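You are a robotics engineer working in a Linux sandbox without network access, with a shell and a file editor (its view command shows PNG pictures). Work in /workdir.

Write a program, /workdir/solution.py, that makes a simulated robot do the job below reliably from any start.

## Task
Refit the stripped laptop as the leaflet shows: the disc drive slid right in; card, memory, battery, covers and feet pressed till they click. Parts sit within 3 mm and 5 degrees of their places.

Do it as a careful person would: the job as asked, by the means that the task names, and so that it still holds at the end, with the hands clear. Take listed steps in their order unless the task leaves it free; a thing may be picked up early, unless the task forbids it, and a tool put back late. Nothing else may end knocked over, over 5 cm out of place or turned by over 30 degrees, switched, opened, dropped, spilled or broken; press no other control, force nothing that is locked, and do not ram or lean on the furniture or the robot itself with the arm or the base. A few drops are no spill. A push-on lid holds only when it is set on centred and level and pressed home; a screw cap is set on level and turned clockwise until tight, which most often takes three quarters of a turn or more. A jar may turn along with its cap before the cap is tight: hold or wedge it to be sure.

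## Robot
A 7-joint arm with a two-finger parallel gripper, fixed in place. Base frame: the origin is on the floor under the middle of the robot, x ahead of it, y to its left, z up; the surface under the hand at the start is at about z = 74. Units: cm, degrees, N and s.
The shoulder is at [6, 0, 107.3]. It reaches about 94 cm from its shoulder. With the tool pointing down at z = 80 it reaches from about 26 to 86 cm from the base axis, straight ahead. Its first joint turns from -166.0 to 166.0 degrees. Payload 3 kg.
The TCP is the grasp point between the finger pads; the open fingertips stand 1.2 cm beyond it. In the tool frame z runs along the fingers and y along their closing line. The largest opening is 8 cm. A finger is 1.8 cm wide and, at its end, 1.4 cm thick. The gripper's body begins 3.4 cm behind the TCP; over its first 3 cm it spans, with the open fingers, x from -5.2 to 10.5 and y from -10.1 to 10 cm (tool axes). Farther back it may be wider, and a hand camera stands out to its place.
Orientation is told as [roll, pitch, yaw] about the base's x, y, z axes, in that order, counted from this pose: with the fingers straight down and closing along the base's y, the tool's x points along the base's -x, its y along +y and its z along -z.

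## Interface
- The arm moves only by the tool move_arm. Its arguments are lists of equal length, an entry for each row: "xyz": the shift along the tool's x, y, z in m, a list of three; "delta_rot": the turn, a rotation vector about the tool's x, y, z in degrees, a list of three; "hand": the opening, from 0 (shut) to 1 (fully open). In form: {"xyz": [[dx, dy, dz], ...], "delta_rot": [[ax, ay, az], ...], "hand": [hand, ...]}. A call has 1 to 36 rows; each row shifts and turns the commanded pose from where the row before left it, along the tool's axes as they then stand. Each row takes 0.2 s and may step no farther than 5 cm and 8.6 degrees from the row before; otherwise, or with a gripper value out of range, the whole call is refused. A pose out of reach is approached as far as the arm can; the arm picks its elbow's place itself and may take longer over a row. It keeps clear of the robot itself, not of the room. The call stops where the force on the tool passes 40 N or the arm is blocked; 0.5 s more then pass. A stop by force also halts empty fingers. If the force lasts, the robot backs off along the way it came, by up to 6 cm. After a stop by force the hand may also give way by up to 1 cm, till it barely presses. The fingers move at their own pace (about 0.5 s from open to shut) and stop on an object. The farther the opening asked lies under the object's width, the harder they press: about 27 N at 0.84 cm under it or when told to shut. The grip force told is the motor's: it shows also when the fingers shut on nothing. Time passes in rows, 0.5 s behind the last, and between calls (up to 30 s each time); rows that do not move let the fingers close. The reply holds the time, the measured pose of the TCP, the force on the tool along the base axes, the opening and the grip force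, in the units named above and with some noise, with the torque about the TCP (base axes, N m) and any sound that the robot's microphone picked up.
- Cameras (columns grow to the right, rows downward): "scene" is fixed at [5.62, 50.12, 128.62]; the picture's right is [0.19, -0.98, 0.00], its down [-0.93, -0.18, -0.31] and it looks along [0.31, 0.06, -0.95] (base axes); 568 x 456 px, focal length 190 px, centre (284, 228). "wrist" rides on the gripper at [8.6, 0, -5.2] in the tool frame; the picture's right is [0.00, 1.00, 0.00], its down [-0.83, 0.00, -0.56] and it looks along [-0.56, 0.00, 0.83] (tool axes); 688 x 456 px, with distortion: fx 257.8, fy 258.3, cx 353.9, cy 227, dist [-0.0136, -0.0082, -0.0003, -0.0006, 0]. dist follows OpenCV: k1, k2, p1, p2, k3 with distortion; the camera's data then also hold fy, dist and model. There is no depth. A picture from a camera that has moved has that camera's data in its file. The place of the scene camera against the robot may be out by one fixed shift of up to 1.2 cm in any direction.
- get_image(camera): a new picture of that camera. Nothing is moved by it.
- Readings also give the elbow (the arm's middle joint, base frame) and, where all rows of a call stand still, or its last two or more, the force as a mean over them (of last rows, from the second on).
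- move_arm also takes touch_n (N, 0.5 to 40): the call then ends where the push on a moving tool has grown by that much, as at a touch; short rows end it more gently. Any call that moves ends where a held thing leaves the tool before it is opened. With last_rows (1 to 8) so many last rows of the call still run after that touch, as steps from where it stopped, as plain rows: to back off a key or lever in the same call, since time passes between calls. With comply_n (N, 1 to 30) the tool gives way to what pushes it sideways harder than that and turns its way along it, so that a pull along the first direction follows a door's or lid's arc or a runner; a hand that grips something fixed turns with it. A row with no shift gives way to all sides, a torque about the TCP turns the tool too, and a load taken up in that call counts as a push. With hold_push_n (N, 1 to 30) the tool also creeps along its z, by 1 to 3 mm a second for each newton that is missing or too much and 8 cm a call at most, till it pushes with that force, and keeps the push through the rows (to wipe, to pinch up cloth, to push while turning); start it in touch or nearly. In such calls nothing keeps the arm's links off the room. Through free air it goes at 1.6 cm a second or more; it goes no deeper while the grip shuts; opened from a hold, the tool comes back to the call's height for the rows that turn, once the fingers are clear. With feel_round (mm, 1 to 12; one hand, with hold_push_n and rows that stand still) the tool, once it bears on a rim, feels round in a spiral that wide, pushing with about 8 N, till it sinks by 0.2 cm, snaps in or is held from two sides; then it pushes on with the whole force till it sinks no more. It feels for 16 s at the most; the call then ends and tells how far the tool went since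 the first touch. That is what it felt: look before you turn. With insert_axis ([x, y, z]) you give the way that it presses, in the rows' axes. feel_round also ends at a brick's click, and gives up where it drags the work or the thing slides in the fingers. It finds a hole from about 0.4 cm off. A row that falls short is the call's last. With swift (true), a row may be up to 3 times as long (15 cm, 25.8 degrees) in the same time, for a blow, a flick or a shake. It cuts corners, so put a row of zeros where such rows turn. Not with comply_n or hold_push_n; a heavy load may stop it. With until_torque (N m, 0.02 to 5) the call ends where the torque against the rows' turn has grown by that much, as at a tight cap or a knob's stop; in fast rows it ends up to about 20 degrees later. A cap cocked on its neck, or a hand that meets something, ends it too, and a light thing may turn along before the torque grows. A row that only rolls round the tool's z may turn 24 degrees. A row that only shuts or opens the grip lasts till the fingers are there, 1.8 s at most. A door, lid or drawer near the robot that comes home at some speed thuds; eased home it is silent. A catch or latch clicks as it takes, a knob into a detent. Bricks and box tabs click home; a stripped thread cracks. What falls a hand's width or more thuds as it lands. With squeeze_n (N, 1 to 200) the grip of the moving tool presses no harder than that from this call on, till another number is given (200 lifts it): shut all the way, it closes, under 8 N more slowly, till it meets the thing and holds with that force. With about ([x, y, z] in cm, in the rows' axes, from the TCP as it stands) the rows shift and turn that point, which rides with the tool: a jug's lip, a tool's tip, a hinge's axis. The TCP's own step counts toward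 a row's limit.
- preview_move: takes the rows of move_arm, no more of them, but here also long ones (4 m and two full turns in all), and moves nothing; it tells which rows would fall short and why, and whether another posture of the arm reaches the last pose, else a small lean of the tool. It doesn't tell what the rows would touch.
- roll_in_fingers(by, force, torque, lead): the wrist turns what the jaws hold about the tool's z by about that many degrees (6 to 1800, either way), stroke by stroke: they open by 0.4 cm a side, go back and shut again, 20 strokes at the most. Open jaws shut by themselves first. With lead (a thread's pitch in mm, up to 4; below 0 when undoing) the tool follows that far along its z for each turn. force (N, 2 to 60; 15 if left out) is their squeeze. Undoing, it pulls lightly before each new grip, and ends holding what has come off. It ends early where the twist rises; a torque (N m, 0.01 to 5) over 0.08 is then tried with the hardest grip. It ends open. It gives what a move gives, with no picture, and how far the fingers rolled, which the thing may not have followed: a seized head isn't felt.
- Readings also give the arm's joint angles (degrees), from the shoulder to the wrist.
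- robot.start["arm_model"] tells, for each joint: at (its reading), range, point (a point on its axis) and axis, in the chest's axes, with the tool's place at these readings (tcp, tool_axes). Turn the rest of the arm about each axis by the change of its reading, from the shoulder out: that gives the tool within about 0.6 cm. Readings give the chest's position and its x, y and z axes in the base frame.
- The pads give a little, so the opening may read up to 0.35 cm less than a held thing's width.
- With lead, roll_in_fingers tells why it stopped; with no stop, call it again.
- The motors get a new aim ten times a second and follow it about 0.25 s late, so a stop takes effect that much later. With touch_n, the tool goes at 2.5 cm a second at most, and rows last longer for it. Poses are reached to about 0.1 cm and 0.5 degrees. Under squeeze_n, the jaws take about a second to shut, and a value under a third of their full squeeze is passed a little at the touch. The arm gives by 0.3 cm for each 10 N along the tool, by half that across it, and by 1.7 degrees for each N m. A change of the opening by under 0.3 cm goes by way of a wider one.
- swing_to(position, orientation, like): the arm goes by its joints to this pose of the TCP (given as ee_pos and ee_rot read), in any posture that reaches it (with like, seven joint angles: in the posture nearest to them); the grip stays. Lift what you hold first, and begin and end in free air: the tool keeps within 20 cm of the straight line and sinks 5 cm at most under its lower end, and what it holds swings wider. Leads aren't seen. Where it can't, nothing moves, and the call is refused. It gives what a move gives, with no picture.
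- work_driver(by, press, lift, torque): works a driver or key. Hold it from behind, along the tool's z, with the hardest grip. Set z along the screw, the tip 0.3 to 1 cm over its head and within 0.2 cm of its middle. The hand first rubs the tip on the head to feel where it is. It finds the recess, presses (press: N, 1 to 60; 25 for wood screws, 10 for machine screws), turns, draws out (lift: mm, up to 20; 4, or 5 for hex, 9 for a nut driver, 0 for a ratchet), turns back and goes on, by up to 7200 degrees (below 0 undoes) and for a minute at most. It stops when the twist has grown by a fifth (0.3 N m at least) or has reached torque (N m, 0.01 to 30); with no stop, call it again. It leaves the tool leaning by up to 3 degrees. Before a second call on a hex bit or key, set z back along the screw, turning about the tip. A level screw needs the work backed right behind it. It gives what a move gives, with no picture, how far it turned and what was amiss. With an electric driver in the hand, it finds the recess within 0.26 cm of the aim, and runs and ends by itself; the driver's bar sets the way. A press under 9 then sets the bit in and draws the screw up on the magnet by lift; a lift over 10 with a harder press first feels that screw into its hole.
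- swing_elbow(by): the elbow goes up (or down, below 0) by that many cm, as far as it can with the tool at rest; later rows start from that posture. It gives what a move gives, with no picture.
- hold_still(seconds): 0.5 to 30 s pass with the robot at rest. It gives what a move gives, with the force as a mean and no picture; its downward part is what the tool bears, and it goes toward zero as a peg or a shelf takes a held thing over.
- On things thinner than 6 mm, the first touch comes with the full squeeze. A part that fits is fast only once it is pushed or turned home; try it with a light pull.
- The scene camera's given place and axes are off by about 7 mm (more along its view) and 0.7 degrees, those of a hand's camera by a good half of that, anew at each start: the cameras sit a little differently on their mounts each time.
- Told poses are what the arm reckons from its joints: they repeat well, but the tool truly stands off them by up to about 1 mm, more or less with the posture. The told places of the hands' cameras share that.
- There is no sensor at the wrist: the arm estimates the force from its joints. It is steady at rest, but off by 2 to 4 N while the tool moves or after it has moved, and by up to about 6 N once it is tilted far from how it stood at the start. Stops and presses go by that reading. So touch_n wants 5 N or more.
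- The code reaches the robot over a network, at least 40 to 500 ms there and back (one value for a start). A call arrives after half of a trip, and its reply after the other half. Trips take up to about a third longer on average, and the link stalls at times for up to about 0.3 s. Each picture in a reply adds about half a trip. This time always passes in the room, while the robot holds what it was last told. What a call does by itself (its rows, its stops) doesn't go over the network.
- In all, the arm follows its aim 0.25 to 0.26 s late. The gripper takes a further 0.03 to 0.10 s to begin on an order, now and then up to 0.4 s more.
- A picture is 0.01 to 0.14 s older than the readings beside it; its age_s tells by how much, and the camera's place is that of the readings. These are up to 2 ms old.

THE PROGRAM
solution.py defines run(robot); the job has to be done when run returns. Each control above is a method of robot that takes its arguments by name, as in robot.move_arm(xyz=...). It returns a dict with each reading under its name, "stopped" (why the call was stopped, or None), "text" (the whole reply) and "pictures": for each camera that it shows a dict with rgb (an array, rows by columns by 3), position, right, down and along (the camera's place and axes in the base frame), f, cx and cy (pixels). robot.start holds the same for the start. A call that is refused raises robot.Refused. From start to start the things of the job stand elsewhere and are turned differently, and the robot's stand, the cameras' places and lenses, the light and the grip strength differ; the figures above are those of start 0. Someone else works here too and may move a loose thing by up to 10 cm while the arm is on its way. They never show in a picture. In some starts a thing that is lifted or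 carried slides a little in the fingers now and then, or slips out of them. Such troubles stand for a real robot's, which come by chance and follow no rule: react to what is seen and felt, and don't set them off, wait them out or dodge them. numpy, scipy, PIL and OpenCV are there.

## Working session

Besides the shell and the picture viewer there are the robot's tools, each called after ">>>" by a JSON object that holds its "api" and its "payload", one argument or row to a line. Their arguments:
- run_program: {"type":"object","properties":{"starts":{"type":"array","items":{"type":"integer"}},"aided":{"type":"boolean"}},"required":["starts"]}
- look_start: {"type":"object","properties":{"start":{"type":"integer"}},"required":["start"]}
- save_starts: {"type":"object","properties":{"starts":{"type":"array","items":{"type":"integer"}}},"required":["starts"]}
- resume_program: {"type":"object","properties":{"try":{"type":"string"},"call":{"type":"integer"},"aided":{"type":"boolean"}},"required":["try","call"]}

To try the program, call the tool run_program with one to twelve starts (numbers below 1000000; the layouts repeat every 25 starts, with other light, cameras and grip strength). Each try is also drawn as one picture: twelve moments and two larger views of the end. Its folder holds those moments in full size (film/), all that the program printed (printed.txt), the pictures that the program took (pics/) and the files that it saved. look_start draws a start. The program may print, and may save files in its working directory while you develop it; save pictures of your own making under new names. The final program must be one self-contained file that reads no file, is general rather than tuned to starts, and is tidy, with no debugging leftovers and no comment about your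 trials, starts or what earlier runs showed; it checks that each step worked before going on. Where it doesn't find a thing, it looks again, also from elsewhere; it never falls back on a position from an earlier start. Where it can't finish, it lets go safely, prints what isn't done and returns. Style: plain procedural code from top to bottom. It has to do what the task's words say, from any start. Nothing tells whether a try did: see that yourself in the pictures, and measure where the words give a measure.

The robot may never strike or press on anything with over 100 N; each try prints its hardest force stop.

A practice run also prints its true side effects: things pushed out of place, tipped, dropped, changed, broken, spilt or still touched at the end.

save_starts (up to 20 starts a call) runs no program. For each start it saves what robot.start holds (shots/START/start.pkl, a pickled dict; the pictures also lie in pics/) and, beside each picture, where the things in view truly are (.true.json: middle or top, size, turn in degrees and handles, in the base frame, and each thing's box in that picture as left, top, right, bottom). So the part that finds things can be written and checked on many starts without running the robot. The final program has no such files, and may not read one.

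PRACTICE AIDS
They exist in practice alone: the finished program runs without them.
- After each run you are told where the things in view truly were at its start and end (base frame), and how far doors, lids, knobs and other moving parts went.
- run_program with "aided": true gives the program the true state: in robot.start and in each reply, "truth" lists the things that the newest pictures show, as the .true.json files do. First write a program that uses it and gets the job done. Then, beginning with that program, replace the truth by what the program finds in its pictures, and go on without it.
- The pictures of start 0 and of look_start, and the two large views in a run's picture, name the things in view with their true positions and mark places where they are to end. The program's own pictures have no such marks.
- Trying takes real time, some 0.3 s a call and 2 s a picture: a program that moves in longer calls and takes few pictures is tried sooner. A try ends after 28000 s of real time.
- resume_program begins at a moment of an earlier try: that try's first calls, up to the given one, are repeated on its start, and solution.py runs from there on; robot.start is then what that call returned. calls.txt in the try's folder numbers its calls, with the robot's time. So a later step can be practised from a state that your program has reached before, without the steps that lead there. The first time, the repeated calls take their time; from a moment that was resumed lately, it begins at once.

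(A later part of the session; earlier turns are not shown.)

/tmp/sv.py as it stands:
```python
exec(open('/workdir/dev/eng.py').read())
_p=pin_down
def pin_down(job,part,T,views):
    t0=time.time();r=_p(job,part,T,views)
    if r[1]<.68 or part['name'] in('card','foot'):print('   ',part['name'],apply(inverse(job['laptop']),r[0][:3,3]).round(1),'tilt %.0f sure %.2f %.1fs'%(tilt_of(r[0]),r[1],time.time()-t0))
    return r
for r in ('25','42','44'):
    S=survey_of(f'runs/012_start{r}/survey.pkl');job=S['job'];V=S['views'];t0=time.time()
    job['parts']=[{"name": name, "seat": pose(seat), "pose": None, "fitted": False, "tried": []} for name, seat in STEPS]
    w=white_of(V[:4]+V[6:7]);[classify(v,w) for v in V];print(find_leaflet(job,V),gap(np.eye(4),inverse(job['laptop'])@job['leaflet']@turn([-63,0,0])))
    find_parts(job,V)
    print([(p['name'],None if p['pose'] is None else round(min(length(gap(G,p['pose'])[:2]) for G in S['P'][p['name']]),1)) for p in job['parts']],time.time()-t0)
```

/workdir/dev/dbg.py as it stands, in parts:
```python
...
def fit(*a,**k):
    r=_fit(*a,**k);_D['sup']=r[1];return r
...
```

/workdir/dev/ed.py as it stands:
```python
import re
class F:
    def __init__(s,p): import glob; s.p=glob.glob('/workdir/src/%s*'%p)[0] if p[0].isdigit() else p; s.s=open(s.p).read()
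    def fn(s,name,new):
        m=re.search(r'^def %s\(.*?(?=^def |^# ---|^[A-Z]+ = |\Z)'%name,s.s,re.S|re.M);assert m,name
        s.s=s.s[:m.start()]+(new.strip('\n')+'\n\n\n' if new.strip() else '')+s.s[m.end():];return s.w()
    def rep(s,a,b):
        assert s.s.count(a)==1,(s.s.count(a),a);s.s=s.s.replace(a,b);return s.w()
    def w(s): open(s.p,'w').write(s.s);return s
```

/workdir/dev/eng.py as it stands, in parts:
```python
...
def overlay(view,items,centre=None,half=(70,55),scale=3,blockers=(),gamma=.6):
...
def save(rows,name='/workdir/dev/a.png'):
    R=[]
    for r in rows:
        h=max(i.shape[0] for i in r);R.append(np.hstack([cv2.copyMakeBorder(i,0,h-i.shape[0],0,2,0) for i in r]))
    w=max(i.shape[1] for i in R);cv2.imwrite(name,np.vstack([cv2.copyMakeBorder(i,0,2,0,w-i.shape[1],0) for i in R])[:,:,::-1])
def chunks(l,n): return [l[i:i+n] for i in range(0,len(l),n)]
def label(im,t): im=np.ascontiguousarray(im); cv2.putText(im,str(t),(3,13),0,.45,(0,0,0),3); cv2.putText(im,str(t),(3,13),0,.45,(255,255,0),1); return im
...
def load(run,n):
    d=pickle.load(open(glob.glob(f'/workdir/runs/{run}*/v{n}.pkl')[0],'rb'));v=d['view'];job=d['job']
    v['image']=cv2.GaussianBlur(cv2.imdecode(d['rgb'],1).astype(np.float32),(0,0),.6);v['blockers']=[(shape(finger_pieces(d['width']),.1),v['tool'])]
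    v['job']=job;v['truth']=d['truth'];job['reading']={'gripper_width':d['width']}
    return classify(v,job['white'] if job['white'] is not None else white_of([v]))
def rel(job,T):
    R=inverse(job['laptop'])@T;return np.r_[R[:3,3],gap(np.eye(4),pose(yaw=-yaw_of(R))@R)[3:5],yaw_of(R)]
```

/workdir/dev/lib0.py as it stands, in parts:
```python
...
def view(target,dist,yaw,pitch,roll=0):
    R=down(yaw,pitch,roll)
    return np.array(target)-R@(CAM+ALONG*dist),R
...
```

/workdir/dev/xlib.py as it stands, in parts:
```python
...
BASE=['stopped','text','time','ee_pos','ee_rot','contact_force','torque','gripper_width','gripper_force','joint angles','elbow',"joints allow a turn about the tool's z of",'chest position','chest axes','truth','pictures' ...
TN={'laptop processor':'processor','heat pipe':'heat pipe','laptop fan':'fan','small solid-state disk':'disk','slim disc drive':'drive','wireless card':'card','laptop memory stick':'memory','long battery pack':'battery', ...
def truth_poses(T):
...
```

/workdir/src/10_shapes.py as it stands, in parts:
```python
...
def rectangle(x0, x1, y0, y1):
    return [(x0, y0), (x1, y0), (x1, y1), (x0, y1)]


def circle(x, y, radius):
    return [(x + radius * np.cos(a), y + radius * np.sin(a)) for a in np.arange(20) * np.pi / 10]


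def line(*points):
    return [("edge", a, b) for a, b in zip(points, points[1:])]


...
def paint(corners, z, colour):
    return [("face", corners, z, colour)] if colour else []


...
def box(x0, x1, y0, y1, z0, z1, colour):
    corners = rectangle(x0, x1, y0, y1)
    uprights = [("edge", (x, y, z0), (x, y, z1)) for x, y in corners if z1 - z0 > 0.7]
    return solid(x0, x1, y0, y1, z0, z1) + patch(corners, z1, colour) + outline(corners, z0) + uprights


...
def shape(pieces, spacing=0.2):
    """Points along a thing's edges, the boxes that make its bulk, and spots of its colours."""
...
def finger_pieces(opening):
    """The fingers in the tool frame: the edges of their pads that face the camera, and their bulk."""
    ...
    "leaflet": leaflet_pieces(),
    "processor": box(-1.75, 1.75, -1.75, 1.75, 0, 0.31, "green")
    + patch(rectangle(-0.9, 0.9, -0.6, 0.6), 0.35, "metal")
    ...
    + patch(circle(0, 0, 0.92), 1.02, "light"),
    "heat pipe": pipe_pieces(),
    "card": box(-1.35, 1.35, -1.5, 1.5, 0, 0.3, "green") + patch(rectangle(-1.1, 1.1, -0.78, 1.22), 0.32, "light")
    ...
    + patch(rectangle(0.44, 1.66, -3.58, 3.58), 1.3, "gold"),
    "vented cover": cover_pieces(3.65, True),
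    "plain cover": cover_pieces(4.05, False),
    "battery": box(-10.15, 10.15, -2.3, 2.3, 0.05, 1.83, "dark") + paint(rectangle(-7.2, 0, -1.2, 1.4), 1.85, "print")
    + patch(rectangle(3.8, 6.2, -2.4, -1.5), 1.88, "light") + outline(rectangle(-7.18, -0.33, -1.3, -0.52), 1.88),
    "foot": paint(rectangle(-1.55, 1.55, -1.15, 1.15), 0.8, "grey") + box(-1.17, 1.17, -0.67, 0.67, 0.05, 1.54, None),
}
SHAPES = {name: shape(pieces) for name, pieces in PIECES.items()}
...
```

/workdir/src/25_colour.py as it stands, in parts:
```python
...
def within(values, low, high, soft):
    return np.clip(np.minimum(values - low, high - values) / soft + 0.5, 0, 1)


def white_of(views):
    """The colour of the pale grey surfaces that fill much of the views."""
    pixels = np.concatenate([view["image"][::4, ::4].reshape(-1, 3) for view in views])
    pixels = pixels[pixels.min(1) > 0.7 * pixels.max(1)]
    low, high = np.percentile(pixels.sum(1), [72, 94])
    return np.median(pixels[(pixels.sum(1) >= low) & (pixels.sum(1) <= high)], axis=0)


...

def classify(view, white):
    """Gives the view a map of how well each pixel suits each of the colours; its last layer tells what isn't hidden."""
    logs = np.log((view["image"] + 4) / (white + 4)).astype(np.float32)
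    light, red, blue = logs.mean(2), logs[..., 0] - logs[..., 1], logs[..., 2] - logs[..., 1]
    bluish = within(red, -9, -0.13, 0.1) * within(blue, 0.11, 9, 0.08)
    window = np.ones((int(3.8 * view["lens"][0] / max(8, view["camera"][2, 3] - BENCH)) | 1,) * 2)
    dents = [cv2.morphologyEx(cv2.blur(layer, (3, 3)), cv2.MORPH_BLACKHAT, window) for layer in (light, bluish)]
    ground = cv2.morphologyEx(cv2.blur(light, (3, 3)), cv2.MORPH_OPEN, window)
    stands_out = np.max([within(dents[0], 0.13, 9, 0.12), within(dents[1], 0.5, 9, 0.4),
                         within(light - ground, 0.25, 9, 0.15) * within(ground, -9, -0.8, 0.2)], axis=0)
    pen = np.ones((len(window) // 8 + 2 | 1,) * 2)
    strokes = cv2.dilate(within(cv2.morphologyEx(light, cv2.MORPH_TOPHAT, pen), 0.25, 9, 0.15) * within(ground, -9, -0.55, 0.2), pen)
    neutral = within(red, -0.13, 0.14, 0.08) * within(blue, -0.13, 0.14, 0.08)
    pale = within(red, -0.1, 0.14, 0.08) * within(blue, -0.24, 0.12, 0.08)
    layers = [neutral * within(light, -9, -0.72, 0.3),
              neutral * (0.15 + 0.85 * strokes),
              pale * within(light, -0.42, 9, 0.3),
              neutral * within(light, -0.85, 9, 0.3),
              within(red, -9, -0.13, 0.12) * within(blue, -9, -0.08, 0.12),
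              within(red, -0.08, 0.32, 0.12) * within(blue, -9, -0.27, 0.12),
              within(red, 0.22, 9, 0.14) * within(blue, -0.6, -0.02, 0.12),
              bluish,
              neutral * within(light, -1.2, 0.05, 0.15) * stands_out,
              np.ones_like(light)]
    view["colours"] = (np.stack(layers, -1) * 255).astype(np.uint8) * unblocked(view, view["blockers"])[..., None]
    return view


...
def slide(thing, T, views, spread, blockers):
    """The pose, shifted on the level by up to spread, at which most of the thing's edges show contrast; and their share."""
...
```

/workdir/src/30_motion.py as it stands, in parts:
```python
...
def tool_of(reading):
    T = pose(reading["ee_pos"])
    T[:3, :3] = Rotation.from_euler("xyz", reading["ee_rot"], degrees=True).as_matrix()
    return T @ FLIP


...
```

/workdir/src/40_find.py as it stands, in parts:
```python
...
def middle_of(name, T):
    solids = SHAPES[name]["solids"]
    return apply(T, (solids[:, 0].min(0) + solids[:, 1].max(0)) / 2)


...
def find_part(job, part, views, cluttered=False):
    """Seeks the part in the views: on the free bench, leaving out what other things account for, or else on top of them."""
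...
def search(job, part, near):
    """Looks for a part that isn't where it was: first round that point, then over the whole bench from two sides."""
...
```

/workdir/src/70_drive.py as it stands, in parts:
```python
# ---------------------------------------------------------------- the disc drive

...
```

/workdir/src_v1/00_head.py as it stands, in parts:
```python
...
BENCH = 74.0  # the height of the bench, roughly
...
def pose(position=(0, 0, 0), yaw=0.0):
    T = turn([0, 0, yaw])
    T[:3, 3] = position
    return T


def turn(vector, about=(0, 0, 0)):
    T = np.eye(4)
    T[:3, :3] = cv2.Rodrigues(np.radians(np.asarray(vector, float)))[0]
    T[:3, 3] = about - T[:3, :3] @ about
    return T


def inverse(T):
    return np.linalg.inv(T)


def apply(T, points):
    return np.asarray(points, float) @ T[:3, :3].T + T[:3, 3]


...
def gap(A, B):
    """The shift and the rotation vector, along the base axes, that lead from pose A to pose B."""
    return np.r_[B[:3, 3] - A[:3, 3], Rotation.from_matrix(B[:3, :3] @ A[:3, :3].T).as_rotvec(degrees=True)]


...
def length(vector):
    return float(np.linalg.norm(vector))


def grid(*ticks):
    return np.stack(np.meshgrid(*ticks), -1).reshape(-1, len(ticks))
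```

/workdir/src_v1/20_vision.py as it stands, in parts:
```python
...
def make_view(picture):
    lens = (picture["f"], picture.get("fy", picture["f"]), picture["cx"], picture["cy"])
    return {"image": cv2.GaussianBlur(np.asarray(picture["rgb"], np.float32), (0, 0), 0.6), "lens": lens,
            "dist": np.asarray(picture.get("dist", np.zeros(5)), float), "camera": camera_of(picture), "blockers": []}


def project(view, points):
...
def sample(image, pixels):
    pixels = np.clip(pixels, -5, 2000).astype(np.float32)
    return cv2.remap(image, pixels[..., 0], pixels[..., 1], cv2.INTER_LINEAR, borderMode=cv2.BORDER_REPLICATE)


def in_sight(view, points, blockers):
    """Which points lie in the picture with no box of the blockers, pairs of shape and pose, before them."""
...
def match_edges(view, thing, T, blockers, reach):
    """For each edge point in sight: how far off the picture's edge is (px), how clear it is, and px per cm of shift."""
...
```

View /workdir/dev/a.png

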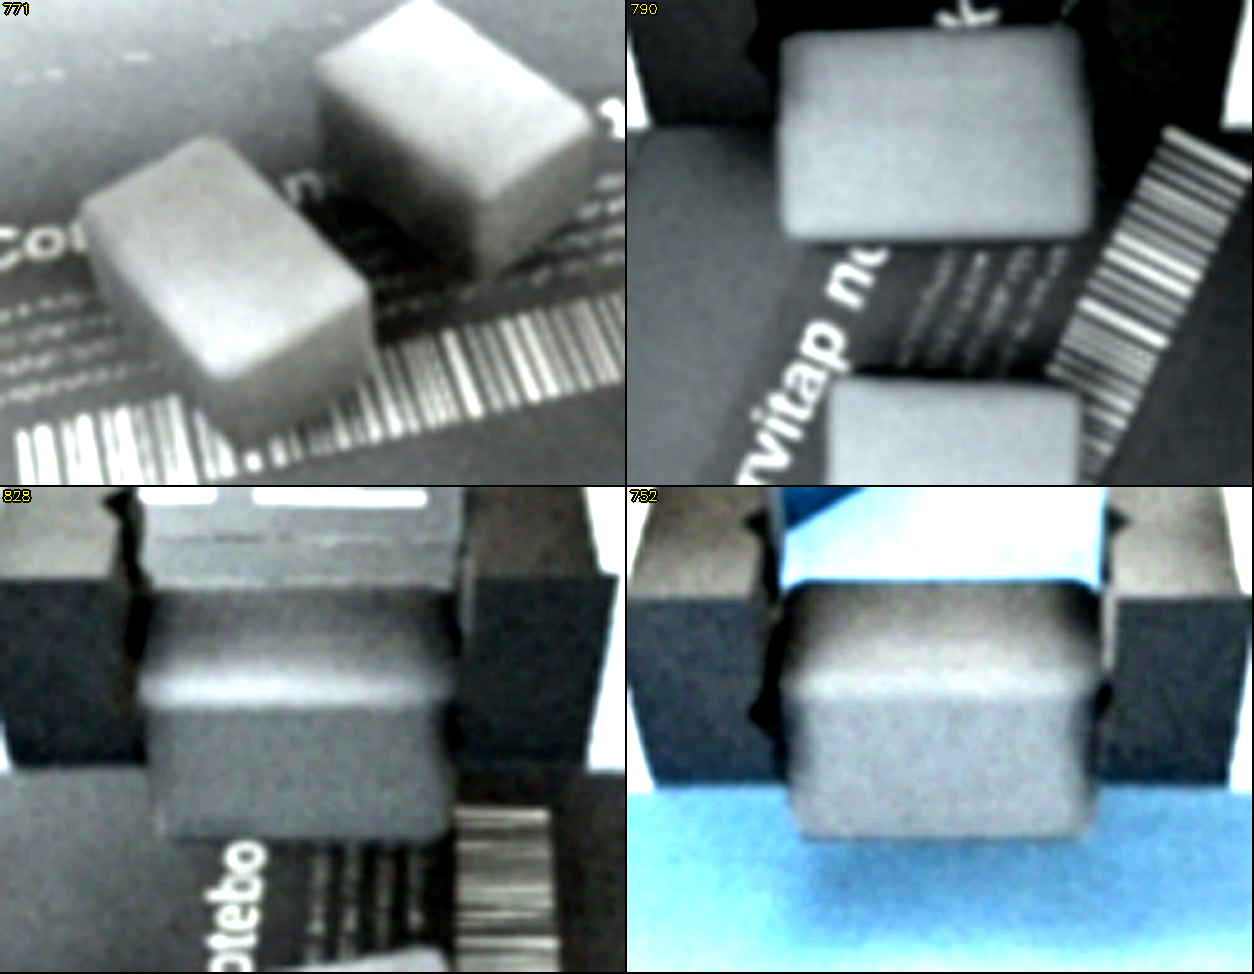

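```bash
cd /workdir && cat > dev/t1.py <<'E'
exec(open('/workdir/dev/eng.py').read())
out=[]
for run,n in (('024_start19',697),('024_start19',700),('024_start19',752),('024_start19',828),('024_start19',832),('024_start19',834)):
    v=load(run,n);job=v['job'];T=v['tool']@job['hold'];th=SHAPES['foot']
    F,s=fit(th,T,[v],[0.15,0.08,0.04,0.4,2,1],axes=v['tool'][:3,:3])
    P,g,o,c,seen=match_edges(v,th,F,[],1.5)
    print(n,'%.2f'%s,gap(job['hold'],inverse(v['tool'])@F),[(int(l),int((th['lines'][seen]==l).sum()),round(float(c[th['lines'][seen]==l].mean()),2),round(float(o[th['lines'][seen]==l].mean()),1)) for l in np.unique(th['lines'][seen])])
    out.append(label(overlay(v,[(th,F)],middle_of('foot',T),half=(62,48),scale=3.4),n))
save(chunks(out,3))
import re
for run in('023_start4','018_start4','018_start21','014_start21','013_start21'):
    ns=sorted(int(re.findall(r'v(\d+)',f)[-1]) for f in glob.glob(f'/workdir/runs/{run}/v*.pkl'))
    if ns:
        d=pickle.load(open(f'/workdir/runs/{run}/v{ns[-1]}.pkl','rb'))
        print(run,[(t['name'][:9],t['yaw'],t.get('tilt')) for t in d['truth'] if 'foot' in t['name'] or 'stripped' in t['name'] or 'cover' in t['name']])
E
python3 dev/t1.py
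```

```text
697 0.60 [-0.05 -0.    0.    0.    0.52  0.  ] [(0, 11, 0.38, -0.3), (2, 11, 1.0, 0.1), (4, 11, 0.98, 1.3), (8, 2, 0.99, -0.2), (9, 1, 0.84, 0.2)]
700 0.44 [ 0.01  0.    0.    0.01  1.16 -0.04] [(0, 11, 0.71, 1.0), (2, 11, 1.0, 0.1), (4, 11, 0.02, 0.1), (8, 2, 0.55, -0.6), (9, 1, 0.14, 0.4)]
752 0.39 [-0.08 -0.   -0.01  0.01 -0.25 -0.04] [(0, 11, 0.3, -2.2), (2, 11, 1.0, -0.0), (4, 11, 0.39, 0.8), (8, 2, 0.55, 0.3), (9, 1, 0.13, 0.1)]
828 0.59 [-0.02 -0.03 -0.01  0.01 -2.01 -0.14] [(0, 11, 0.91, -0.1), (2, 11, 0.93, -0.4), (3, 4, 0.97, -0.3), (4, 11, 0.24, -0.5), (8, 7, 0.5, -0.1), (9, 2, 0.92, -0.5)]
832 0.47 [-0.05  0.01  0.    0.01  1.11 -0.01] [(0, 11, 0.52, 0.7), (2, 11, 1.0, 0.1), (4, 11, 0.88, 1.7), (8, 3, 0.9, 0.1), (9, 2, 0.36, 0.7)]
834 0.68 [-0.05  0.01  0.01  0.04  1.61 -0.16] [(0, 11, 0.47, 0.3), (2, 11, 1.0, 0.9), (4, 11, 1.0, 0.1), (8, 3, 0.96, 0.5), (9, 2, 0.97, -0.0)]
023_start4 [('vented ba', -45.0, 0), ('plain bay', -45.0, 0), ('push-in f', -46.0, 0), ('push-in f', 135.0, 0), ('stripped ', -45.0, 0)]
018_start4 [('vented ba', -137.0, 2), ('plain bay', -45.0, 1), ('push-in f', -46.0, 60), ('push-in f', 135.0, 0), ('stripped ', -45.0, 0)]
018_start21 [('vented ba', -91.0, 0), ('plain bay', -91.0, 0), ('push-in f', -91.0, 0), ('push-in f', -90.0, 0), ('stripped ', -91.0, 0)]
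014_start21 [('vented ba', -90.0, 0), ('plain bay', -90.0, 0), ('push-in f', -91.0, 29), ('push-in f', 180.0, 0), ('stripped ', -90.0, 0)]
```

View /workdir/dev/a.png

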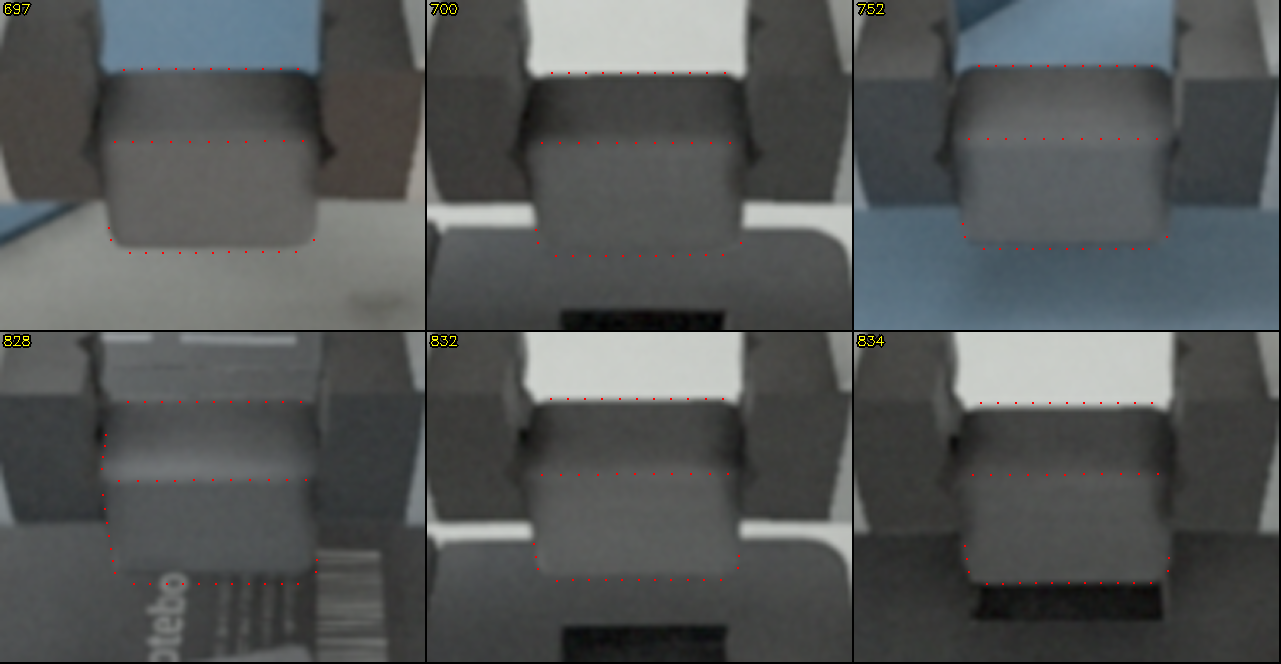

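```bash
cd /workdir && cat > dev/t1.py <<'E'
exec(open('/workdir/dev/eng.py').read())
import re
obs=[]
for run in('024_start19','023_start4','018_start4','018_start21'):
    for l in open(f'/workdir/runs/{run}/log.txt'):
        m=re.search(r'pin foot \(\[(.*)\],([\d.]+)\) \(v(\d+),v(\d+)\)',l)
        if m and float(m[2])>.5:
            p=[float(x) for x in m[1].split()]
            try: V=[load(run,m[3]),load(run,m[4])]
            except Exception as e: continue
            job=V[0]['job']
            if V[0]['tool'][2,3]>83: continue
            obs.append((run,m[3],V,job['laptop']@pose(p[:3],p[5])@turn([p[3],p[4],0])))
print(len(obs))
for d in(0.03,0.045,0.06,0.075,0.09):
    th=shape(paint(rectangle(-1.55, 1.55, -1.15, 1.15), 0.8, "grey")+box(-1.2+d,1.2-d,-.7+d,.7-d,d,1.6-d,None))
    R=[fit(th,T,V,[.3,.3,.3,.5,.5,5]) for _,_,V,T in obs]
    print(d,np.array([s for _,s in R]),np.mean([s for _,s in R]).round(3));print('    z',np.array([T[2,3]-74 for T,_ in R]))
E
python3 dev/t1.py; cat dev/fp.py; grep -n "^survey" -A60 runs/024_start19/log.txt | grep "pin foot" | head -20 | cut -c1-100
```

```text
16
0.03 [0.65 0.55 0.72 0.6  0.59 0.54 0.55 0.54 0.77 0.71 0.73 0.66 0.2  0.17 0.66 0.72] 0.586
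    z [-0.06  3.13  0.2   3.89  3.15  2.63  2.66  2.67 -0.06  0.18 -0.15  0.11  0.81  0.86 -0.04  0.23]
0.045 [0.7  0.55 0.76 0.66 0.66 0.49 0.51 0.5  0.79 0.8  0.74 0.73 0.21 0.16 0.77 0.77] 0.613
    z [-0.03  3.16  0.23  3.91  3.19  2.67  2.69  2.7  -0.03  0.2  -0.12  0.17  0.83  0.82 -0.    0.26]
0.06 [0.68 0.55 0.75 0.68 0.66 0.42 0.43 0.44 0.77 0.82 0.72 0.74 0.21 0.18 0.78 0.77] 0.599
    z [-0.01  3.2   0.26  3.94  3.23  2.7   2.71  2.73  0.01  0.23 -0.09  0.15  0.81  0.83  0.05  0.32]
0.075 [0.61 0.47 0.69 0.62 0.58 0.37 0.36 0.38 0.72 0.76 0.68 0.66 0.21 0.16 0.74 0.72] 0.544
    z [-0.03  3.2   0.26  3.94  3.25  2.72  2.63  2.76 -0.03  0.28 -0.06  0.19  0.84  0.87  0.04  0.35]
0.09 [0.54 0.39 0.6  0.53 0.48 0.36 0.32 0.29 0.65 0.66 0.66 0.57 0.21 0.15 0.63 0.63] 0.478
    z [-0.12  3.1   0.22  3.87  3.26  2.75  2.54  2.79 -0.04  0.31 -0.13  0.18  0.86  0.93 -0.04  0.31]
exec(open('/workdir/dev/eng.py').read())
# usage: fp.py run index n1 n2 .. : search part index in those views
vs=[load(sys.argv[1],n) for n in sys.argv[3:]];job=vs[-1]['job'];part=job['parts'][int(sys.argv[2])];part['not at']=[];part['fitted']=False
_p=pin_down
def pin_down(*a):
    r=_p(*a);o.append('%s %.2f'%(rel(job,r[0])[[0,1,2,5]].round(1),r[1]));return r
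for c in (False,True):
    part['pose']=None;o=[];t=time.time();find_part(job,part,vs,c);print(part['name'],c,'%.0fs'%(time.time()-t),*o[:6],'=>',None if part['pose'] is None else rel(job,part['pose']))
if part['pose'] is not None: save([[overlay(v,[(SHAPES[part['name']],part['pose'])],part['pose'][:3,3],half=(110,80),scale=2) for v in vs[:3]]])
27-  pin foot ([ 47.27 -12.7    0.2   -0.01   0.02  89.55],0.29) 
28-  pin foot ([43.41 14.67 -0.03 -0.03  0.08 89.66],0.35) 
29-  pin foot ([ 40.02 -16.68   0.16   0.12   0.01 179.77],0.35) 
30-  pin foot ([-56.07   1.9    1.33  -0.03  90.03  72.35],0.40) 
31-  pin foot ([-31.97 -17.29   1.4    0.1   90.    60.12],0.35) 
32-  pin foot ([-53.1  -18.54   0.82  89.99   0.04  92.84],0.20) 
33-  pin foot ([44.01 11.17  0.92 90.03  0.02 58.02],0.35) 
34-  pin foot ([ 30.37 -22.8    0.21   0.07   0.   -89.57],0.31) 
35-  pin foot ([-44.84 -18.47   0.94  89.97   0.05  88.64],0.37) 
36-  pin foot ([ 43.32  -7.01   0.1    0.03  -0.   -89.95],0.31) 
37-  pin foot ([   5.19  -23.69    1.38    0.06   89.92 -176.14],0.40) 
38-  pin foot ([  24.84   18.34    0.      0.02    0.01 -160.85],0.19) 
39-  pin foot ([-50.64 -11.79   0.14   0.02   0.03 141.8 ],0.24) 
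40-  pin foot ([ 41.87 -13.44   0.86  89.99   0.03  90.17],0.28) 
41-  pin foot ([ 33.65 -17.36   0.09   0.     0.04  92.94],0.26) 
42-  pin foot ([45.65 -2.86  1.46 -0.   90.   43.19],0.17) 
43-  pin foot ([ 47.27 -12.7    0.2   -0.01   0.02  89.55],0.29) 
44-  pin foot ([43.41 14.67 -0.03 -0.03  0.08 89.66],0.35) 
45-  pin foot ([ 40.02 -16.68   0.16   0.12   0.01 179.77],0.35) 
46-  pin foot ([-56.07   1.9    1.33  -0.03  90.03  72.35],0.40) 
```

```bash
cd /workdir && python3 - <<'E'
exec(open('dev/ed.py').read())
F('10').rep("box(-1.17, 1.17, -0.67, 0.67, 0.05, 1.54, None)","box(-1.145, 1.145, -0.645, 0.645, 0.055, 1.545, None)")
E
cat dev/sv.py | head -30; ls runs/024_start19/v*.pkl | sed 's/.*\/v//; s/.pkl//' | sort -n | head -14 | tr '\n' ' '; ls runs/*/survey*.pkl 2>/dev/null | tr '\n' ' '
cat > dev/t1.py <<'E'
exec(open('/workdir/dev/eng.py').read())
import re
run='024_start19'
ns=sorted(int(re.findall(r'v(\d+)',f)[-1]) for f in glob.glob(f'/workdir/runs/{run}/v*.pkl'))
job=pickle.load(open(glob.glob(f'/workdir/runs/{run}/job0_*')[0],'rb'))
V=[load(run,n) for n in ns if n<=job['n']][1:]
for v in V: v['camera']=v['tool']@job['mount'];classify(v,job['white'])
out=[]
for v in V[-2:]:
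    g=np.repeat(v['colours'][...,8:9],3,2)
    out.append([v['image'].astype(np.uint8)[::-1,::-1],g[::-1,::-1]])
save(out)
E
python3 dev/t1.py
```

```text
exec(open('/workdir/dev/eng.py').read())
sc=float(os.environ.get('S',1))
save(chunks([label(overlay(load(sys.argv[1],n),[],scale=sc),n) for n in sys.argv[2:]],int(2/sc)))
3 5 8 11 14 18 21 24 27 31 35 38 41 44 runs/012_start25/survey.pkl runs/012_start42/survey.pkl runs/012_start44/survey.pkl 
```

View /workdir/dev/a.png

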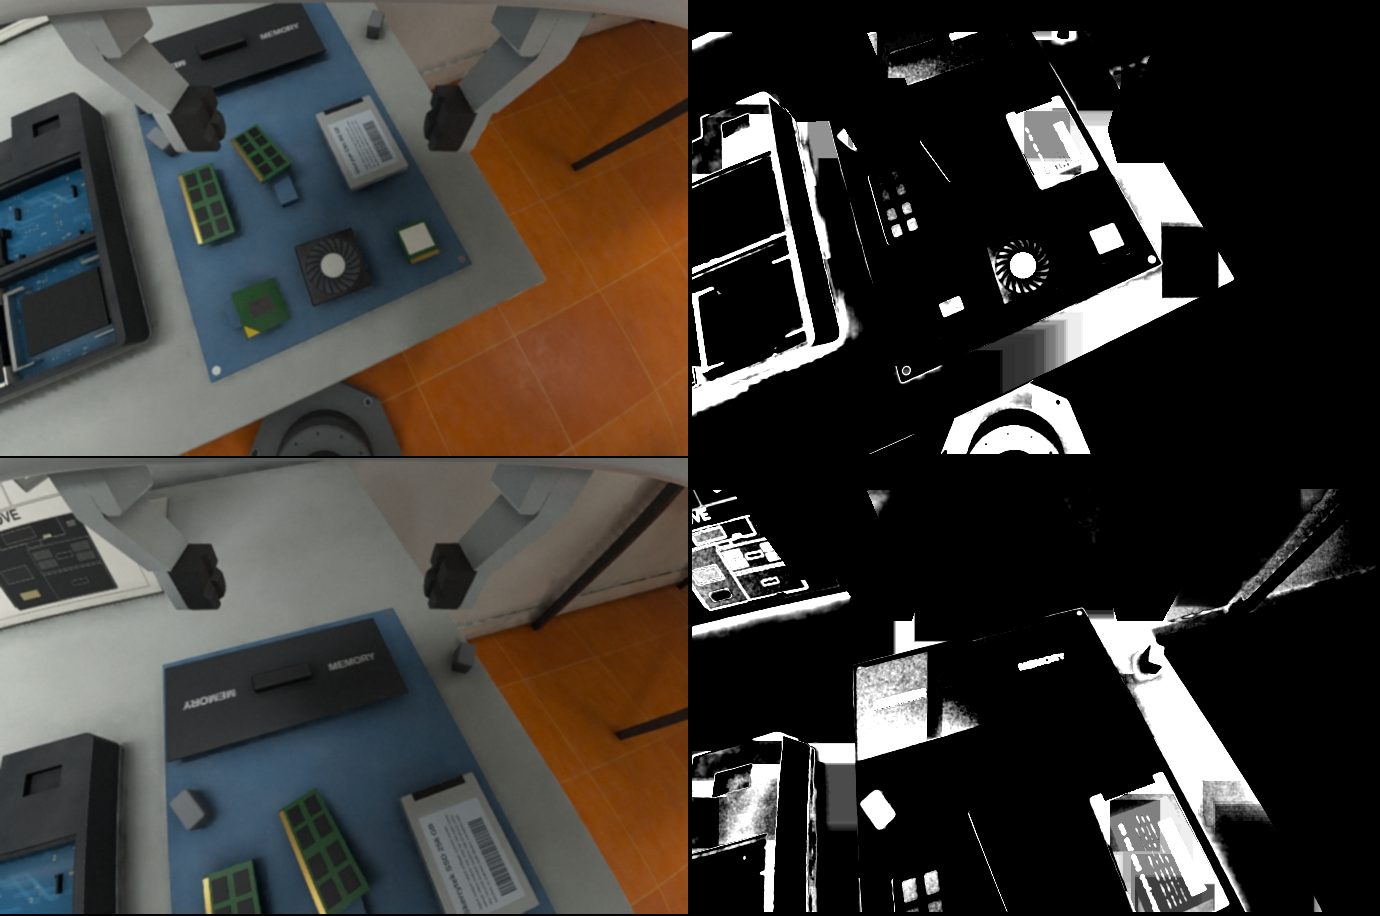

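```bash
cd /workdir && cat > dev/sur.py <<'E'
# usage: sur.py [feet] run... : replays the survey's finding on stored views, against the truth
exec(open('/workdir/dev/eng.py').read())
import re
from multiprocessing import Pool
KEY={'processor':'processor','fan':'fan','heat pipe':'heat','card':'wireless','memory':'memory','disk':'solid','drive':'disc drive','vented cover':'vented','plain cover':'plain','battery':'battery','foot':'foot'}
def one(run):
    cv2.setNumThreads(1)
    ns=sorted(int(re.findall(r'v(\d+)',f)[-1]) for f in glob.glob(f'/workdir/runs/{run}/v*.pkl'))
    job=pickle.load(open(sorted(glob.glob(f'/workdir/runs/{run}/job*_*'),key=lambda f:int(f[:-4].split('_')[-1]))[0],'rb'))
    V=[load(run,n) for n in ns if n<=job['n']][1:];T=[]
    for v in V: v['camera']=v['tool']@job['mount'];classify(v,job['white']);T+=v['truth'] or []
    o=[run];t0=time.time()
    for p in job['parts']:
        if p['name']=='foot' or not FEET: p['pose']=None
    for p in sorted(job["parts"], key=lambda part: ("drive", "vented cover", part["name"]).index(part["name"])):
        if p['name']=='foot' or not FEET:
            cnt[0]=0;s=find_part(job,p,V)
            if p['pose'] is None: o.append(p['name']+' NONE');continue
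            d=min([length(middle_of(p['name'],p['pose'])[:2]-t['centre'][:2]) for t in T if KEY[p['name']] in t['name']],default=-1)
            if FEET or d>1 or d<0 or s<.55: o.append('%s %s s%.2f n%d %s'%(p['name'],rel(job,p['pose'])[:2].round(0),s,cnt[0],'WRONG' if d>1 else '?' if d<0 else 'ok'))
    return ' | '.join(o)+' %.0fs'%(time.time()-t0)
FEET=sys.argv[1]=='feet';cnt=[0];_p=pin_down
def pin_down(*a): cnt[0]+=1;return _p(*a)
with Pool(2) as P:
    for r in P.imap(one,sys.argv[1+FEET:]): print(r,flush=True)
E
R="024_start19 024_start0 024_start17 024_start6 023_start4 022_start21 020_start2"
python3 dev/sur.py feet $R
python3 - <<'E'
exec(open('dev/ed.py').read())
f=F('25')
f.rep('''    window = np.ones((int(3.8 * view["lens"][0] / max(8, view["camera"][2, 3] - BENCH)) | 1,) * 2)
    dents = [cv2.morphologyEx(cv2.blur(layer, (3, 3)), cv2.MORPH_BLACKHAT, window) for layer in (light, bluish)]
    ground = cv2.morphologyEx(cv2.blur(light, (3, 3)), cv2.MORPH_OPEN, window)
    stands_out = np.max([within(dents[0], 0.13, 9, 0.12), within(dents[1], 0.5, 9, 0.4),
                         within(light - ground, 0.25, 9, 0.15) * within(ground, -9, -0.8, 0.2)], axis=0)
    pen = np.ones((len(window) // 8 + 2 | 1,) * 2)
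''','''    span = int(3.8 * view["lens"][0] / max(8, view["camera"][2, 3] - BENCH)) | 1
    ground = cv2.morphologyEx(cv2.blur(light, (3, 3)), cv2.MORPH_OPEN, np.ones((span, span)))
    stands_out = np.max([within(dents(light, span), 0.13, 9, 0.12), within(dents(bluish, span), 0.5, 9, 0.4),
                         within(dents(-light, span), 0.2, 9, 0.15) * within(ground, -9, -0.8, 0.2)], axis=0)
    pen = np.ones((span // 8 + 2 | 1,) * 2)
''')
f.rep("neutral * within(light, -1.2, 0.05, 0.15) * stands_out","neutral * within(light, -1.7, 0.05, 0.15) * stands_out")
f.rep('''def classify(view, white):''','''def dents(layer, span):
    """How deep each pixel lies in a hollow that is short in all directions: under one and a half spans."""
    small, closings = cv2.resize(layer, None, fx=0.5, fy=0.5, interpolation=cv2.INTER_AREA), []
    half = span * 3 // 8
    for x, y in np.round(circle(0, 0, half)[:10]).astype(int).tolist():
        stroke = cv2.line(np.zeros((2 * half + 1,) * 2, np.uint8), (half - x, half - y), (half + x, half + y), 1)
        closings.append(cv2.morphologyEx(small, cv2.MORPH_CLOSE, stroke | stroke[::-1, ::-1]))
    return cv2.resize(np.min(closings, axis=0) - small, layer.shape[::-1])


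def classify(view, white):''')
E
python3 dev/sur.py feet $R
```

```text
024_start19 | foot [46. 10.] s0.61 n16 ok | foot NONE 27s
024_start0 | foot [ 41. -19.] s0.70 n1 ok | foot [20. 34.] s0.78 n4 ok 6s
024_start17 | foot [ 6. 18.] s0.58 n16 ok | foot [  7. -15.] s0.65 n16 ok 26s
024_start6 | foot [-56.   4.] s0.46 n16 WRONG | foot [46. -2.] s0.61 n16 ok 27s
023_start4 | foot [15. 16.] s0.71 n6 ok | foot [56. 13.] s0.50 n16 WRONG 21s
024_start19 | foot [22.  5.] s0.70 n1 ok | foot [46. 10.] s0.59 n2 ok 5s
024_start0 | foot [20. 34.] s0.82 n1 ok | foot [ 41. -19.] s0.63 n10 ok 9s
024_start17 | foot [ 7. 19.] s0.76 n1 ok | foot [-64.   9.] s0.59 n14 WRONG 13s
024_start6 | foot [46. -2.] s0.59 n16 ok | foot [41.  5.] s0.53 n15 ok 35s
023_start4 | foot [15. 16.] s0.73 n2 ok | foot [24.  5.] s0.70 n2 ok 5smultiprocessing.pool.RemoteTraceback: 
"""
Traceback (most recent call last):
  File "/workdir/dev/sur.py", line 9, in one
    job=pickle.load(open(sorted(glob.glob(f'/workdir/runs/{run}/job*_*'),key=lambda f:int(f[:-4].split('_')[-1]))[0],'rb'))
                         ~~~~~~~~~~~~~~~~~~~~~~~~~~~~~~~~~~~~~~~~~~~~~~~~~~~~~~~~~~~~~~~~~~~~~~~~~~~~~~~~~~~~~~~~^^^
IndexError: list index out of range
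"""

The above exception was the direct cause of the following exception:

Traceback (most recent call last):
  File "/workdir/dev/sur.py", line 25, in <module>
    for r in P.imap(one,sys.argv[1+FEET:]): print(r,flush=True)
             ~~~~~~^^^^^^^^^^^^^^^^^^^^^^^
IndexError: list index out of range
multiprocessing.pool.RemoteTraceback: 
"""
Traceback (most recent call last):
  File "/workdir/dev/sur.py", line 9, in one
    job=pickle.load(open(sorted(glob.glob(f'/workdir/runs/{run}/job*_*'),key=lambda f:int(f[:-4].split('_')[-1]))[0],'rb'))
                         ~~~~~~~~~~~~~~~~~~~~~~~~~~~~~~~~~~~~~~~~~~~~~~~~~~~~~~~~~~~~~~~~~~~~~~~~~~~~~~~~~~~~~~~~^^^
IndexError: list index out of range
"""

The above exception was the direct cause of the following exception:

Traceback (most recent call last):
  File "/workdir/dev/sur.py", line 25, in <module>
    for r in P.imap(one,sys.argv[1+FEET:]): print(r,flush=True)
             ~~~~~~^^^^^^^^^^^^^^^^^^^^^^^
IndexError: list index out of range
```

```bash
cd /workdir && cat > dev/t1.py <<'E'
exec(open('/workdir/dev/eng.py').read())
import re
out=[]
for run,c in (('024_start17',[7,-15,.8]),('024_start6',[41,5,1]),('024_start6',[46,-2,.8])):
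    ns=sorted(int(re.findall(r'v(\d+)',f)[-1]) for f in glob.glob(f'/workdir/runs/{run}/v*.pkl'))
    job=pickle.load(open(glob.glob(f'/workdir/runs/{run}/job0_*')[0],'rb'))
    V=[load(run,n) for n in ns if n<=job['n']][1:]
    for v in V: v['camera']=v['tool']@job['mount'];classify(v,job['white'])
    p=apply(job['laptop'],c);row=[]
    V=sorted([v for v in V if in_sight(v,p[None],[]).all()],key=lambda v:length(v['camera'][:3,3]-p))[:3]
    for v in V:
        row+=[overlay(v,[],p,half=(55,55),scale=2,gamma=1),overlay(dict(v,image=np.repeat(v['colours'][...,8:9],3,2)),[],p,half=(55,55),scale=2,gamma=1)]
    out.append(row)
save(out)
E
python3 dev/t1.py
```

```text
(no output)
```

View /workdir/dev/a.png

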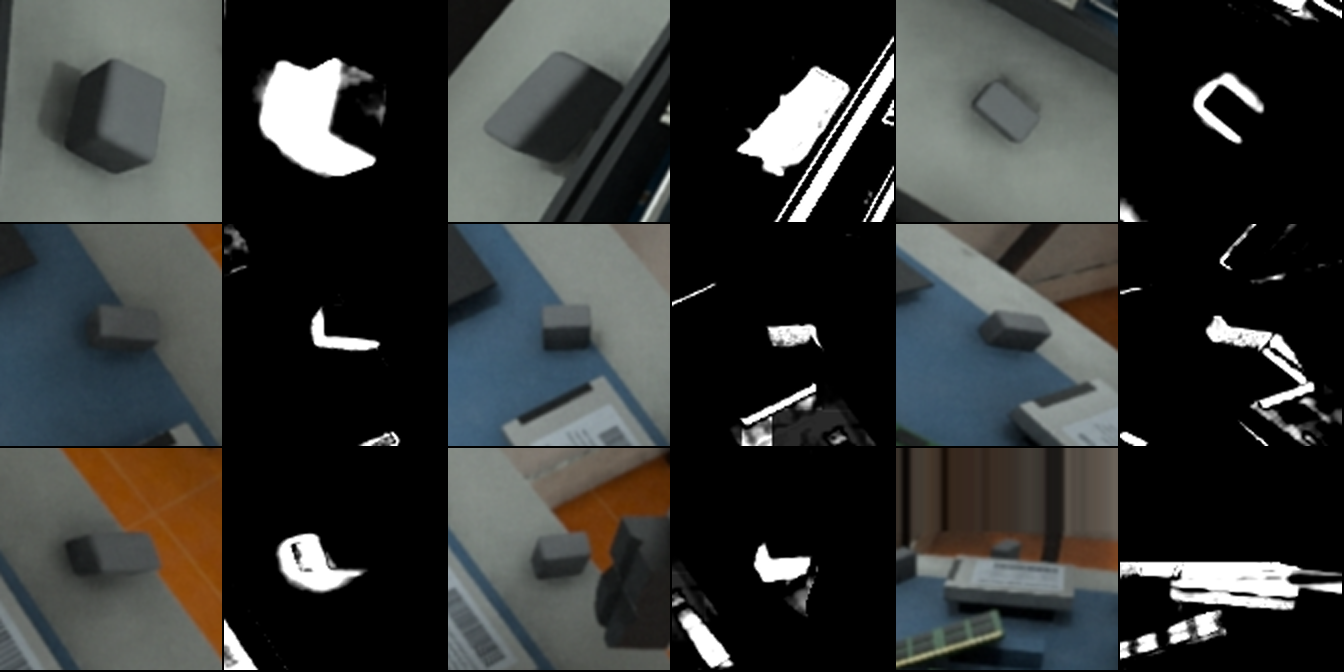

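```bash
cd /workdir && cat > dev/t1.py <<'E'
exec(open('/workdir/dev/eng.py').read())
import json
for s in list(range(25))+[46,71,96,121,146,171,196,221]:
    st=pickle.load(open(f'/workdir/shots/{s}/start.pkl','rb'))
    v=make_view(st['pictures']['wrist']);w=white_of([v])
    tr=json.load(open(glob.glob(f'/workdir/shots/{s}/pics/*wrist*.true.json')[0]))
    tr=tr if isinstance(tr,list) else tr.get('things',tr)
    L=np.log((cv2.blur(v['image'],(3,3))+4)/(w+4));F=np.stack([L.mean(2),L[...,0]-L[...,1],L[...,2]-L[...,1]],-1)
    for t in tr:
        if 'foot' in t['name']:
            T=pose(np.array(t['centre'])-[0,0,.8],t['yaw'])
            if not in_sight(v,T[None,:3,3],[(shape(finger_pieces(8)),tool_of(st))]).all(): continue
            T,_=slide(SHAPES['foot'],T,[v],1,[]);T,sup=fit(SHAPES['foot'],T,[v],[.3,.3,.01,.1,.1,2])
            if sup<.45: continue
            top=sample(F,project(v,apply(T,grid((-.6,0,.6),(-.2,.2),1.6)))[None])[0].mean(0)
            ring=np.median(sample(F,project(v,apply(T,[(x,y,.8) for x,y in circle(0,0,3)]))[None])[0],axis=0)
            print(s,'top',top.round(2),'ring',ring.round(2),'dm %.3f'%((top-ring)[1:].sum()))
E
python3 dev/t1.py
```

```text
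0 top [-0.25 -0.    0.03] ring [-0.05  0.   -0.01] dm 0.040
0 top [-0.77 -0.    0.03] ring [-0.73  0.   -0.03] dm 0.051
1 top [-0.27 -0.01  0.04] ring [-0.04 -0.   -0.  ] dm 0.037
1 top [-0.31 -0.01  0.04] ring [-0.09  0.   -0.  ] dm 0.036
2 top [-0.15 -0.01  0.05] ring [-0. -0.  0.] dm 0.045
2 top [-0.14 -0.01  0.05] ring [ 0.05 -0.    0.  ] dm 0.037
3 top [-0.37 -0.01  0.03] ring [-0.13 -0.01  0.  ] dm 0.026
3 top [-0.33 -0.03  0.05] ring [-0.16 -0.01  0.  ] dm 0.029
4 top [-0.43 -0.05  0.04] ring [-0.65 -0.31  0.2 ] dm 0.093
4 top [-0.34 -0.04  0.01] ring [-0.16 -0.03 -0.03] dm 0.040
5 top [-0.27 -0.01  0.04] ring [-0.09 -0.   -0.  ] dm 0.037
5 top [-0.37 -0.01  0.04] ring [-0.17 -0.01  0.01] dm 0.033
6 top [-0.54 -0.01  0.04] ring [-0.62 -0.18  0.16] dm 0.055
6 top [-0.6   0.04  0.01] ring [-0.53  0.   -0.01] dm 0.056
7 top [-0.17 -0.02  0.06] ring [-0.38 -0.29  0.23] dm 0.093
8 top [-0.47 -0.03  0.05] ring [-0.35 -0.02 -0.  ] dm 0.047
8 top [-0.44  0.05  0.01] ring [-0.26  0.   -0.03] dm 0.089
9 top [-0.46 -0.02  0.05] ring [-0.27 -0.01  0.  ] dm 0.043
9 top [-0.4  -0.02  0.04] ring [-0.18 -0.01 -0.  ] dm 0.028
10 top [-0.11 -0.04  0.05] ring [ 0.14 -0.03  0.01] dm 0.032
11 top [-0.32 -0.04  0.05] ring [-0.54 -0.31  0.23] dm 0.095
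12 top [-0.44 -0.02  0.04] ring [-0.51 -0.02 -0.01] dm 0.049
13 top [-0.26 -0.05  0.06] ring [-0.49 -0.32  0.24] dm 0.095
14 top [ 0.   -0.01  0.03] ring [ 0.19 -0.   -0.01] dm 0.041
14 top [-0.67 -0.    0.03] ring [-0.47 -0.01 -0.01] dm 0.048
15 top [-0.38 -0.01  0.04] ring [-0.16 -0.   -0.  ] dm 0.042
16 top [-0.15 -0.02  0.04] ring [ 0.02 -0.01 -0.01] dm 0.034
16 top [-0.27 -0.03  0.05] ring [-0.5  -0.3   0.24] dm 0.089
17 top [-0.43 -0.01  0.04] ring [-0.19 -0.01 -0.01] dm 0.047
18 top [-0.16 -0.02  0.04] ring [ 0.04 -0.01  0.  ] dm 0.021
19 top [-0.34 -0.03  0.04] ring [-0.14 -0.02 -0.  ] dm 0.036
19 top [-0.1  -0.04  0.06] ring [-0.31 -0.28  0.23] dm 0.064
21 top [-0.81  0.01  0.05] ring [-0.83  0.02 -0.01] dm 0.043
21 top [-0.35 -0.01  0.05] ring [-0.53 -0.27  0.23] dm 0.085
22 top [-0.18 -0.01  0.04] ring [ 0.01 -0.   -0.  ] dm 0.034
22 top [-0.29 -0.01  0.03] ring [-0.1  -0.02  0.01] dm 0.024
23 top [-0.29 -0.01  0.03] ring [-0.14 -0.01 -0.01] dm 0.038
24 top [-0.18 -0.    0.03] ring [-0.07 -0.   -0.  ] dm 0.035
24 top [-0.25 -0.01  0.02] ring [-0.02 -0.   -0.01] dm 0.020
46 top [-0.68 -0.01  0.05] ring [-0.59 -0.   -0.02] dm 0.055
46 top [-0.32 -0.02  0.05] ring [-0.49 -0.28  0.23] dm 0.079
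71 top [-0.35 -0.02  0.04] ring [-0.28 -0.01 -0.01] dm 0.046
71 top [-0.2  -0.03  0.06] ring [-0.39 -0.31  0.24] dm 0.096
96 top [-0.48 -0.02  0.05] ring [-0.69 -0.26  0.22] dm 0.069
121 top [-0.52 -0.02  0.05] ring [-0.72 -0.27  0.22] dm 0.082
146 top [-0.48 -0.03  0.06] ring [-0.65 -0.27  0.23] dm 0.075
171 top [-0.31 -0.03  0.05] ring [-0.29 -0.01 -0.  ] dm 0.041
171 top [-0.21 -0.04  0.08] ring [-0.41 -0.31  0.25] dm 0.093
196 top [-0.41 -0.04  0.04] ring [-0.21 -0.03 -0.01] dm 0.046
196 top [-0.21 -0.05  0.05] ring [-0.43 -0.34  0.24] dm 0.101
221 top [-0.34 -0.03  0.05] ring [-0.31 -0.02 -0.  ] dm 0.051
221 top [-0.38 -0.04  0.06] ring [-0.58 -0.3   0.23] dm 0.088
```

```bash
cd /workdir && python3 - <<'E'
exec(open('dev/ed.py').read())
f=F('25')
f.rep('''    stands_out = np.max([within(dents(light, span), 0.13, 9, 0.12), within(dents(bluish, span), 0.5, 9, 0.4),
                         within(dents(-light, span), 0.2, 9, 0.15) * within(ground, -9, -0.8, 0.2)], axis=0)
''','''    cool = within(cv2.blur(blue - 0.4 * red, (5, 5)), 0.027, 0.13, 0.025) * within(light, -0.85, 9, 0.2)
    stands_out = np.max([cool, within(dents(light, span), 0.13, 9, 0.12),
                         within(dents(-light, span), 0.2, 9, 0.15) * within(ground, -9, -0.8, 0.2)], axis=0)
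''')
f.rep('''    bluish = within(red, -9, -0.13, 0.1) * within(blue, 0.11, 9, 0.08)
''','')
f.rep("              bluish,","              within(red, -9, -0.13, 0.1) * within(blue, 0.11, 9, 0.08),")
f.rep("within(light, -1.7, 0.05, 0.15)","within(light, -1.7, 0.1, 0.15)")
E
python3 dev/sur.py feet 024_start19 024_start0 024_start17 024_start6 023_start4 023_start17; python3 dev/t1.py >/dev/null; python3 dev/fp.py 024_start19 12 722 725;  python3 dev/fp.py 024_start19 11 722 725
```

```text
024_start19 | foot [22.  5.] s0.67 n7 ok | foot [46. 10.] s0.59 n5 ok 13s
024_start0 | foot [20. 34.] s0.83 n1 ok | foot [ 41. -19.] s0.73 n2 ok 4s
024_start17 | foot [ 6. 18.] s0.70 n1 ok | foot [  7. -15.] s0.73 n2 ok 4s
024_start6 | foot [46. -2.] s0.70 n1 ok | foot [41.  5.] s0.66 n16 ok 20s
023_start4 | foot [15. 16.] s0.76 n1 ok | foot [24.  5.] s0.68 n2 ok 3s
023_start17 | foot [ 7. 19.] s0.73 n1 ok | foot [  7. -15.] s0.73 n2 ok 4s
foot False 1s [ 28.2   4.5   0.1 133.1] 0.70 => [ 28.18   4.5    0.11  -0.01   0.05 133.12]
foot True 9s [   6.7   -3.3    4.4 -159.2] 0.32 [ 12.    1.9   3.  -91.2] 0.58 [ 15.7   2.    1.8 -89.2] 0.36 [   8.2   -3.2    1.8 -179.7] 0.46 [ 10.3   1.2   3.1 179.5] 0.67 [ 7.2 -1.8  3.2 89.4] 0.62 => [-5.93 10.69  1.74  0.44 -0.01  0.62]
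foot False 1s [ 28.2   4.5   0.1 133.1] 0.70 => [ 28.18   4.5    0.11  -0.01   0.05 133.12]
foot True 10s [   6.7   -3.3    4.4 -159.2] 0.32 [ 12.    1.9   3.  -91.2] 0.58 [ 15.7   2.    1.8 -89.2] 0.36 [   8.2   -3.2    1.8 -179.7] 0.46 [ 10.3   1.2   3.1 179.5] 0.67 [ 7.2 -1.8  3.2 89.4] 0.62 => [-5.93 10.69  1.74  0.44 -0.01  0.62]
```

```bash
cd /workdir && cat > dev/t1.py <<'E'
exec(open('/workdir/dev/eng.py').read())
out=[]
for n in (722,729):
    v=load('024_start19',n)
    out.append([overlay(v,[],scale=1),overlay(dict(v,image=np.repeat(v['colours'][...,8:9],3,2)),[],scale=1,gamma=1)])
save(out)
E
python3 dev/t1.py
```

```text
(no output)
```

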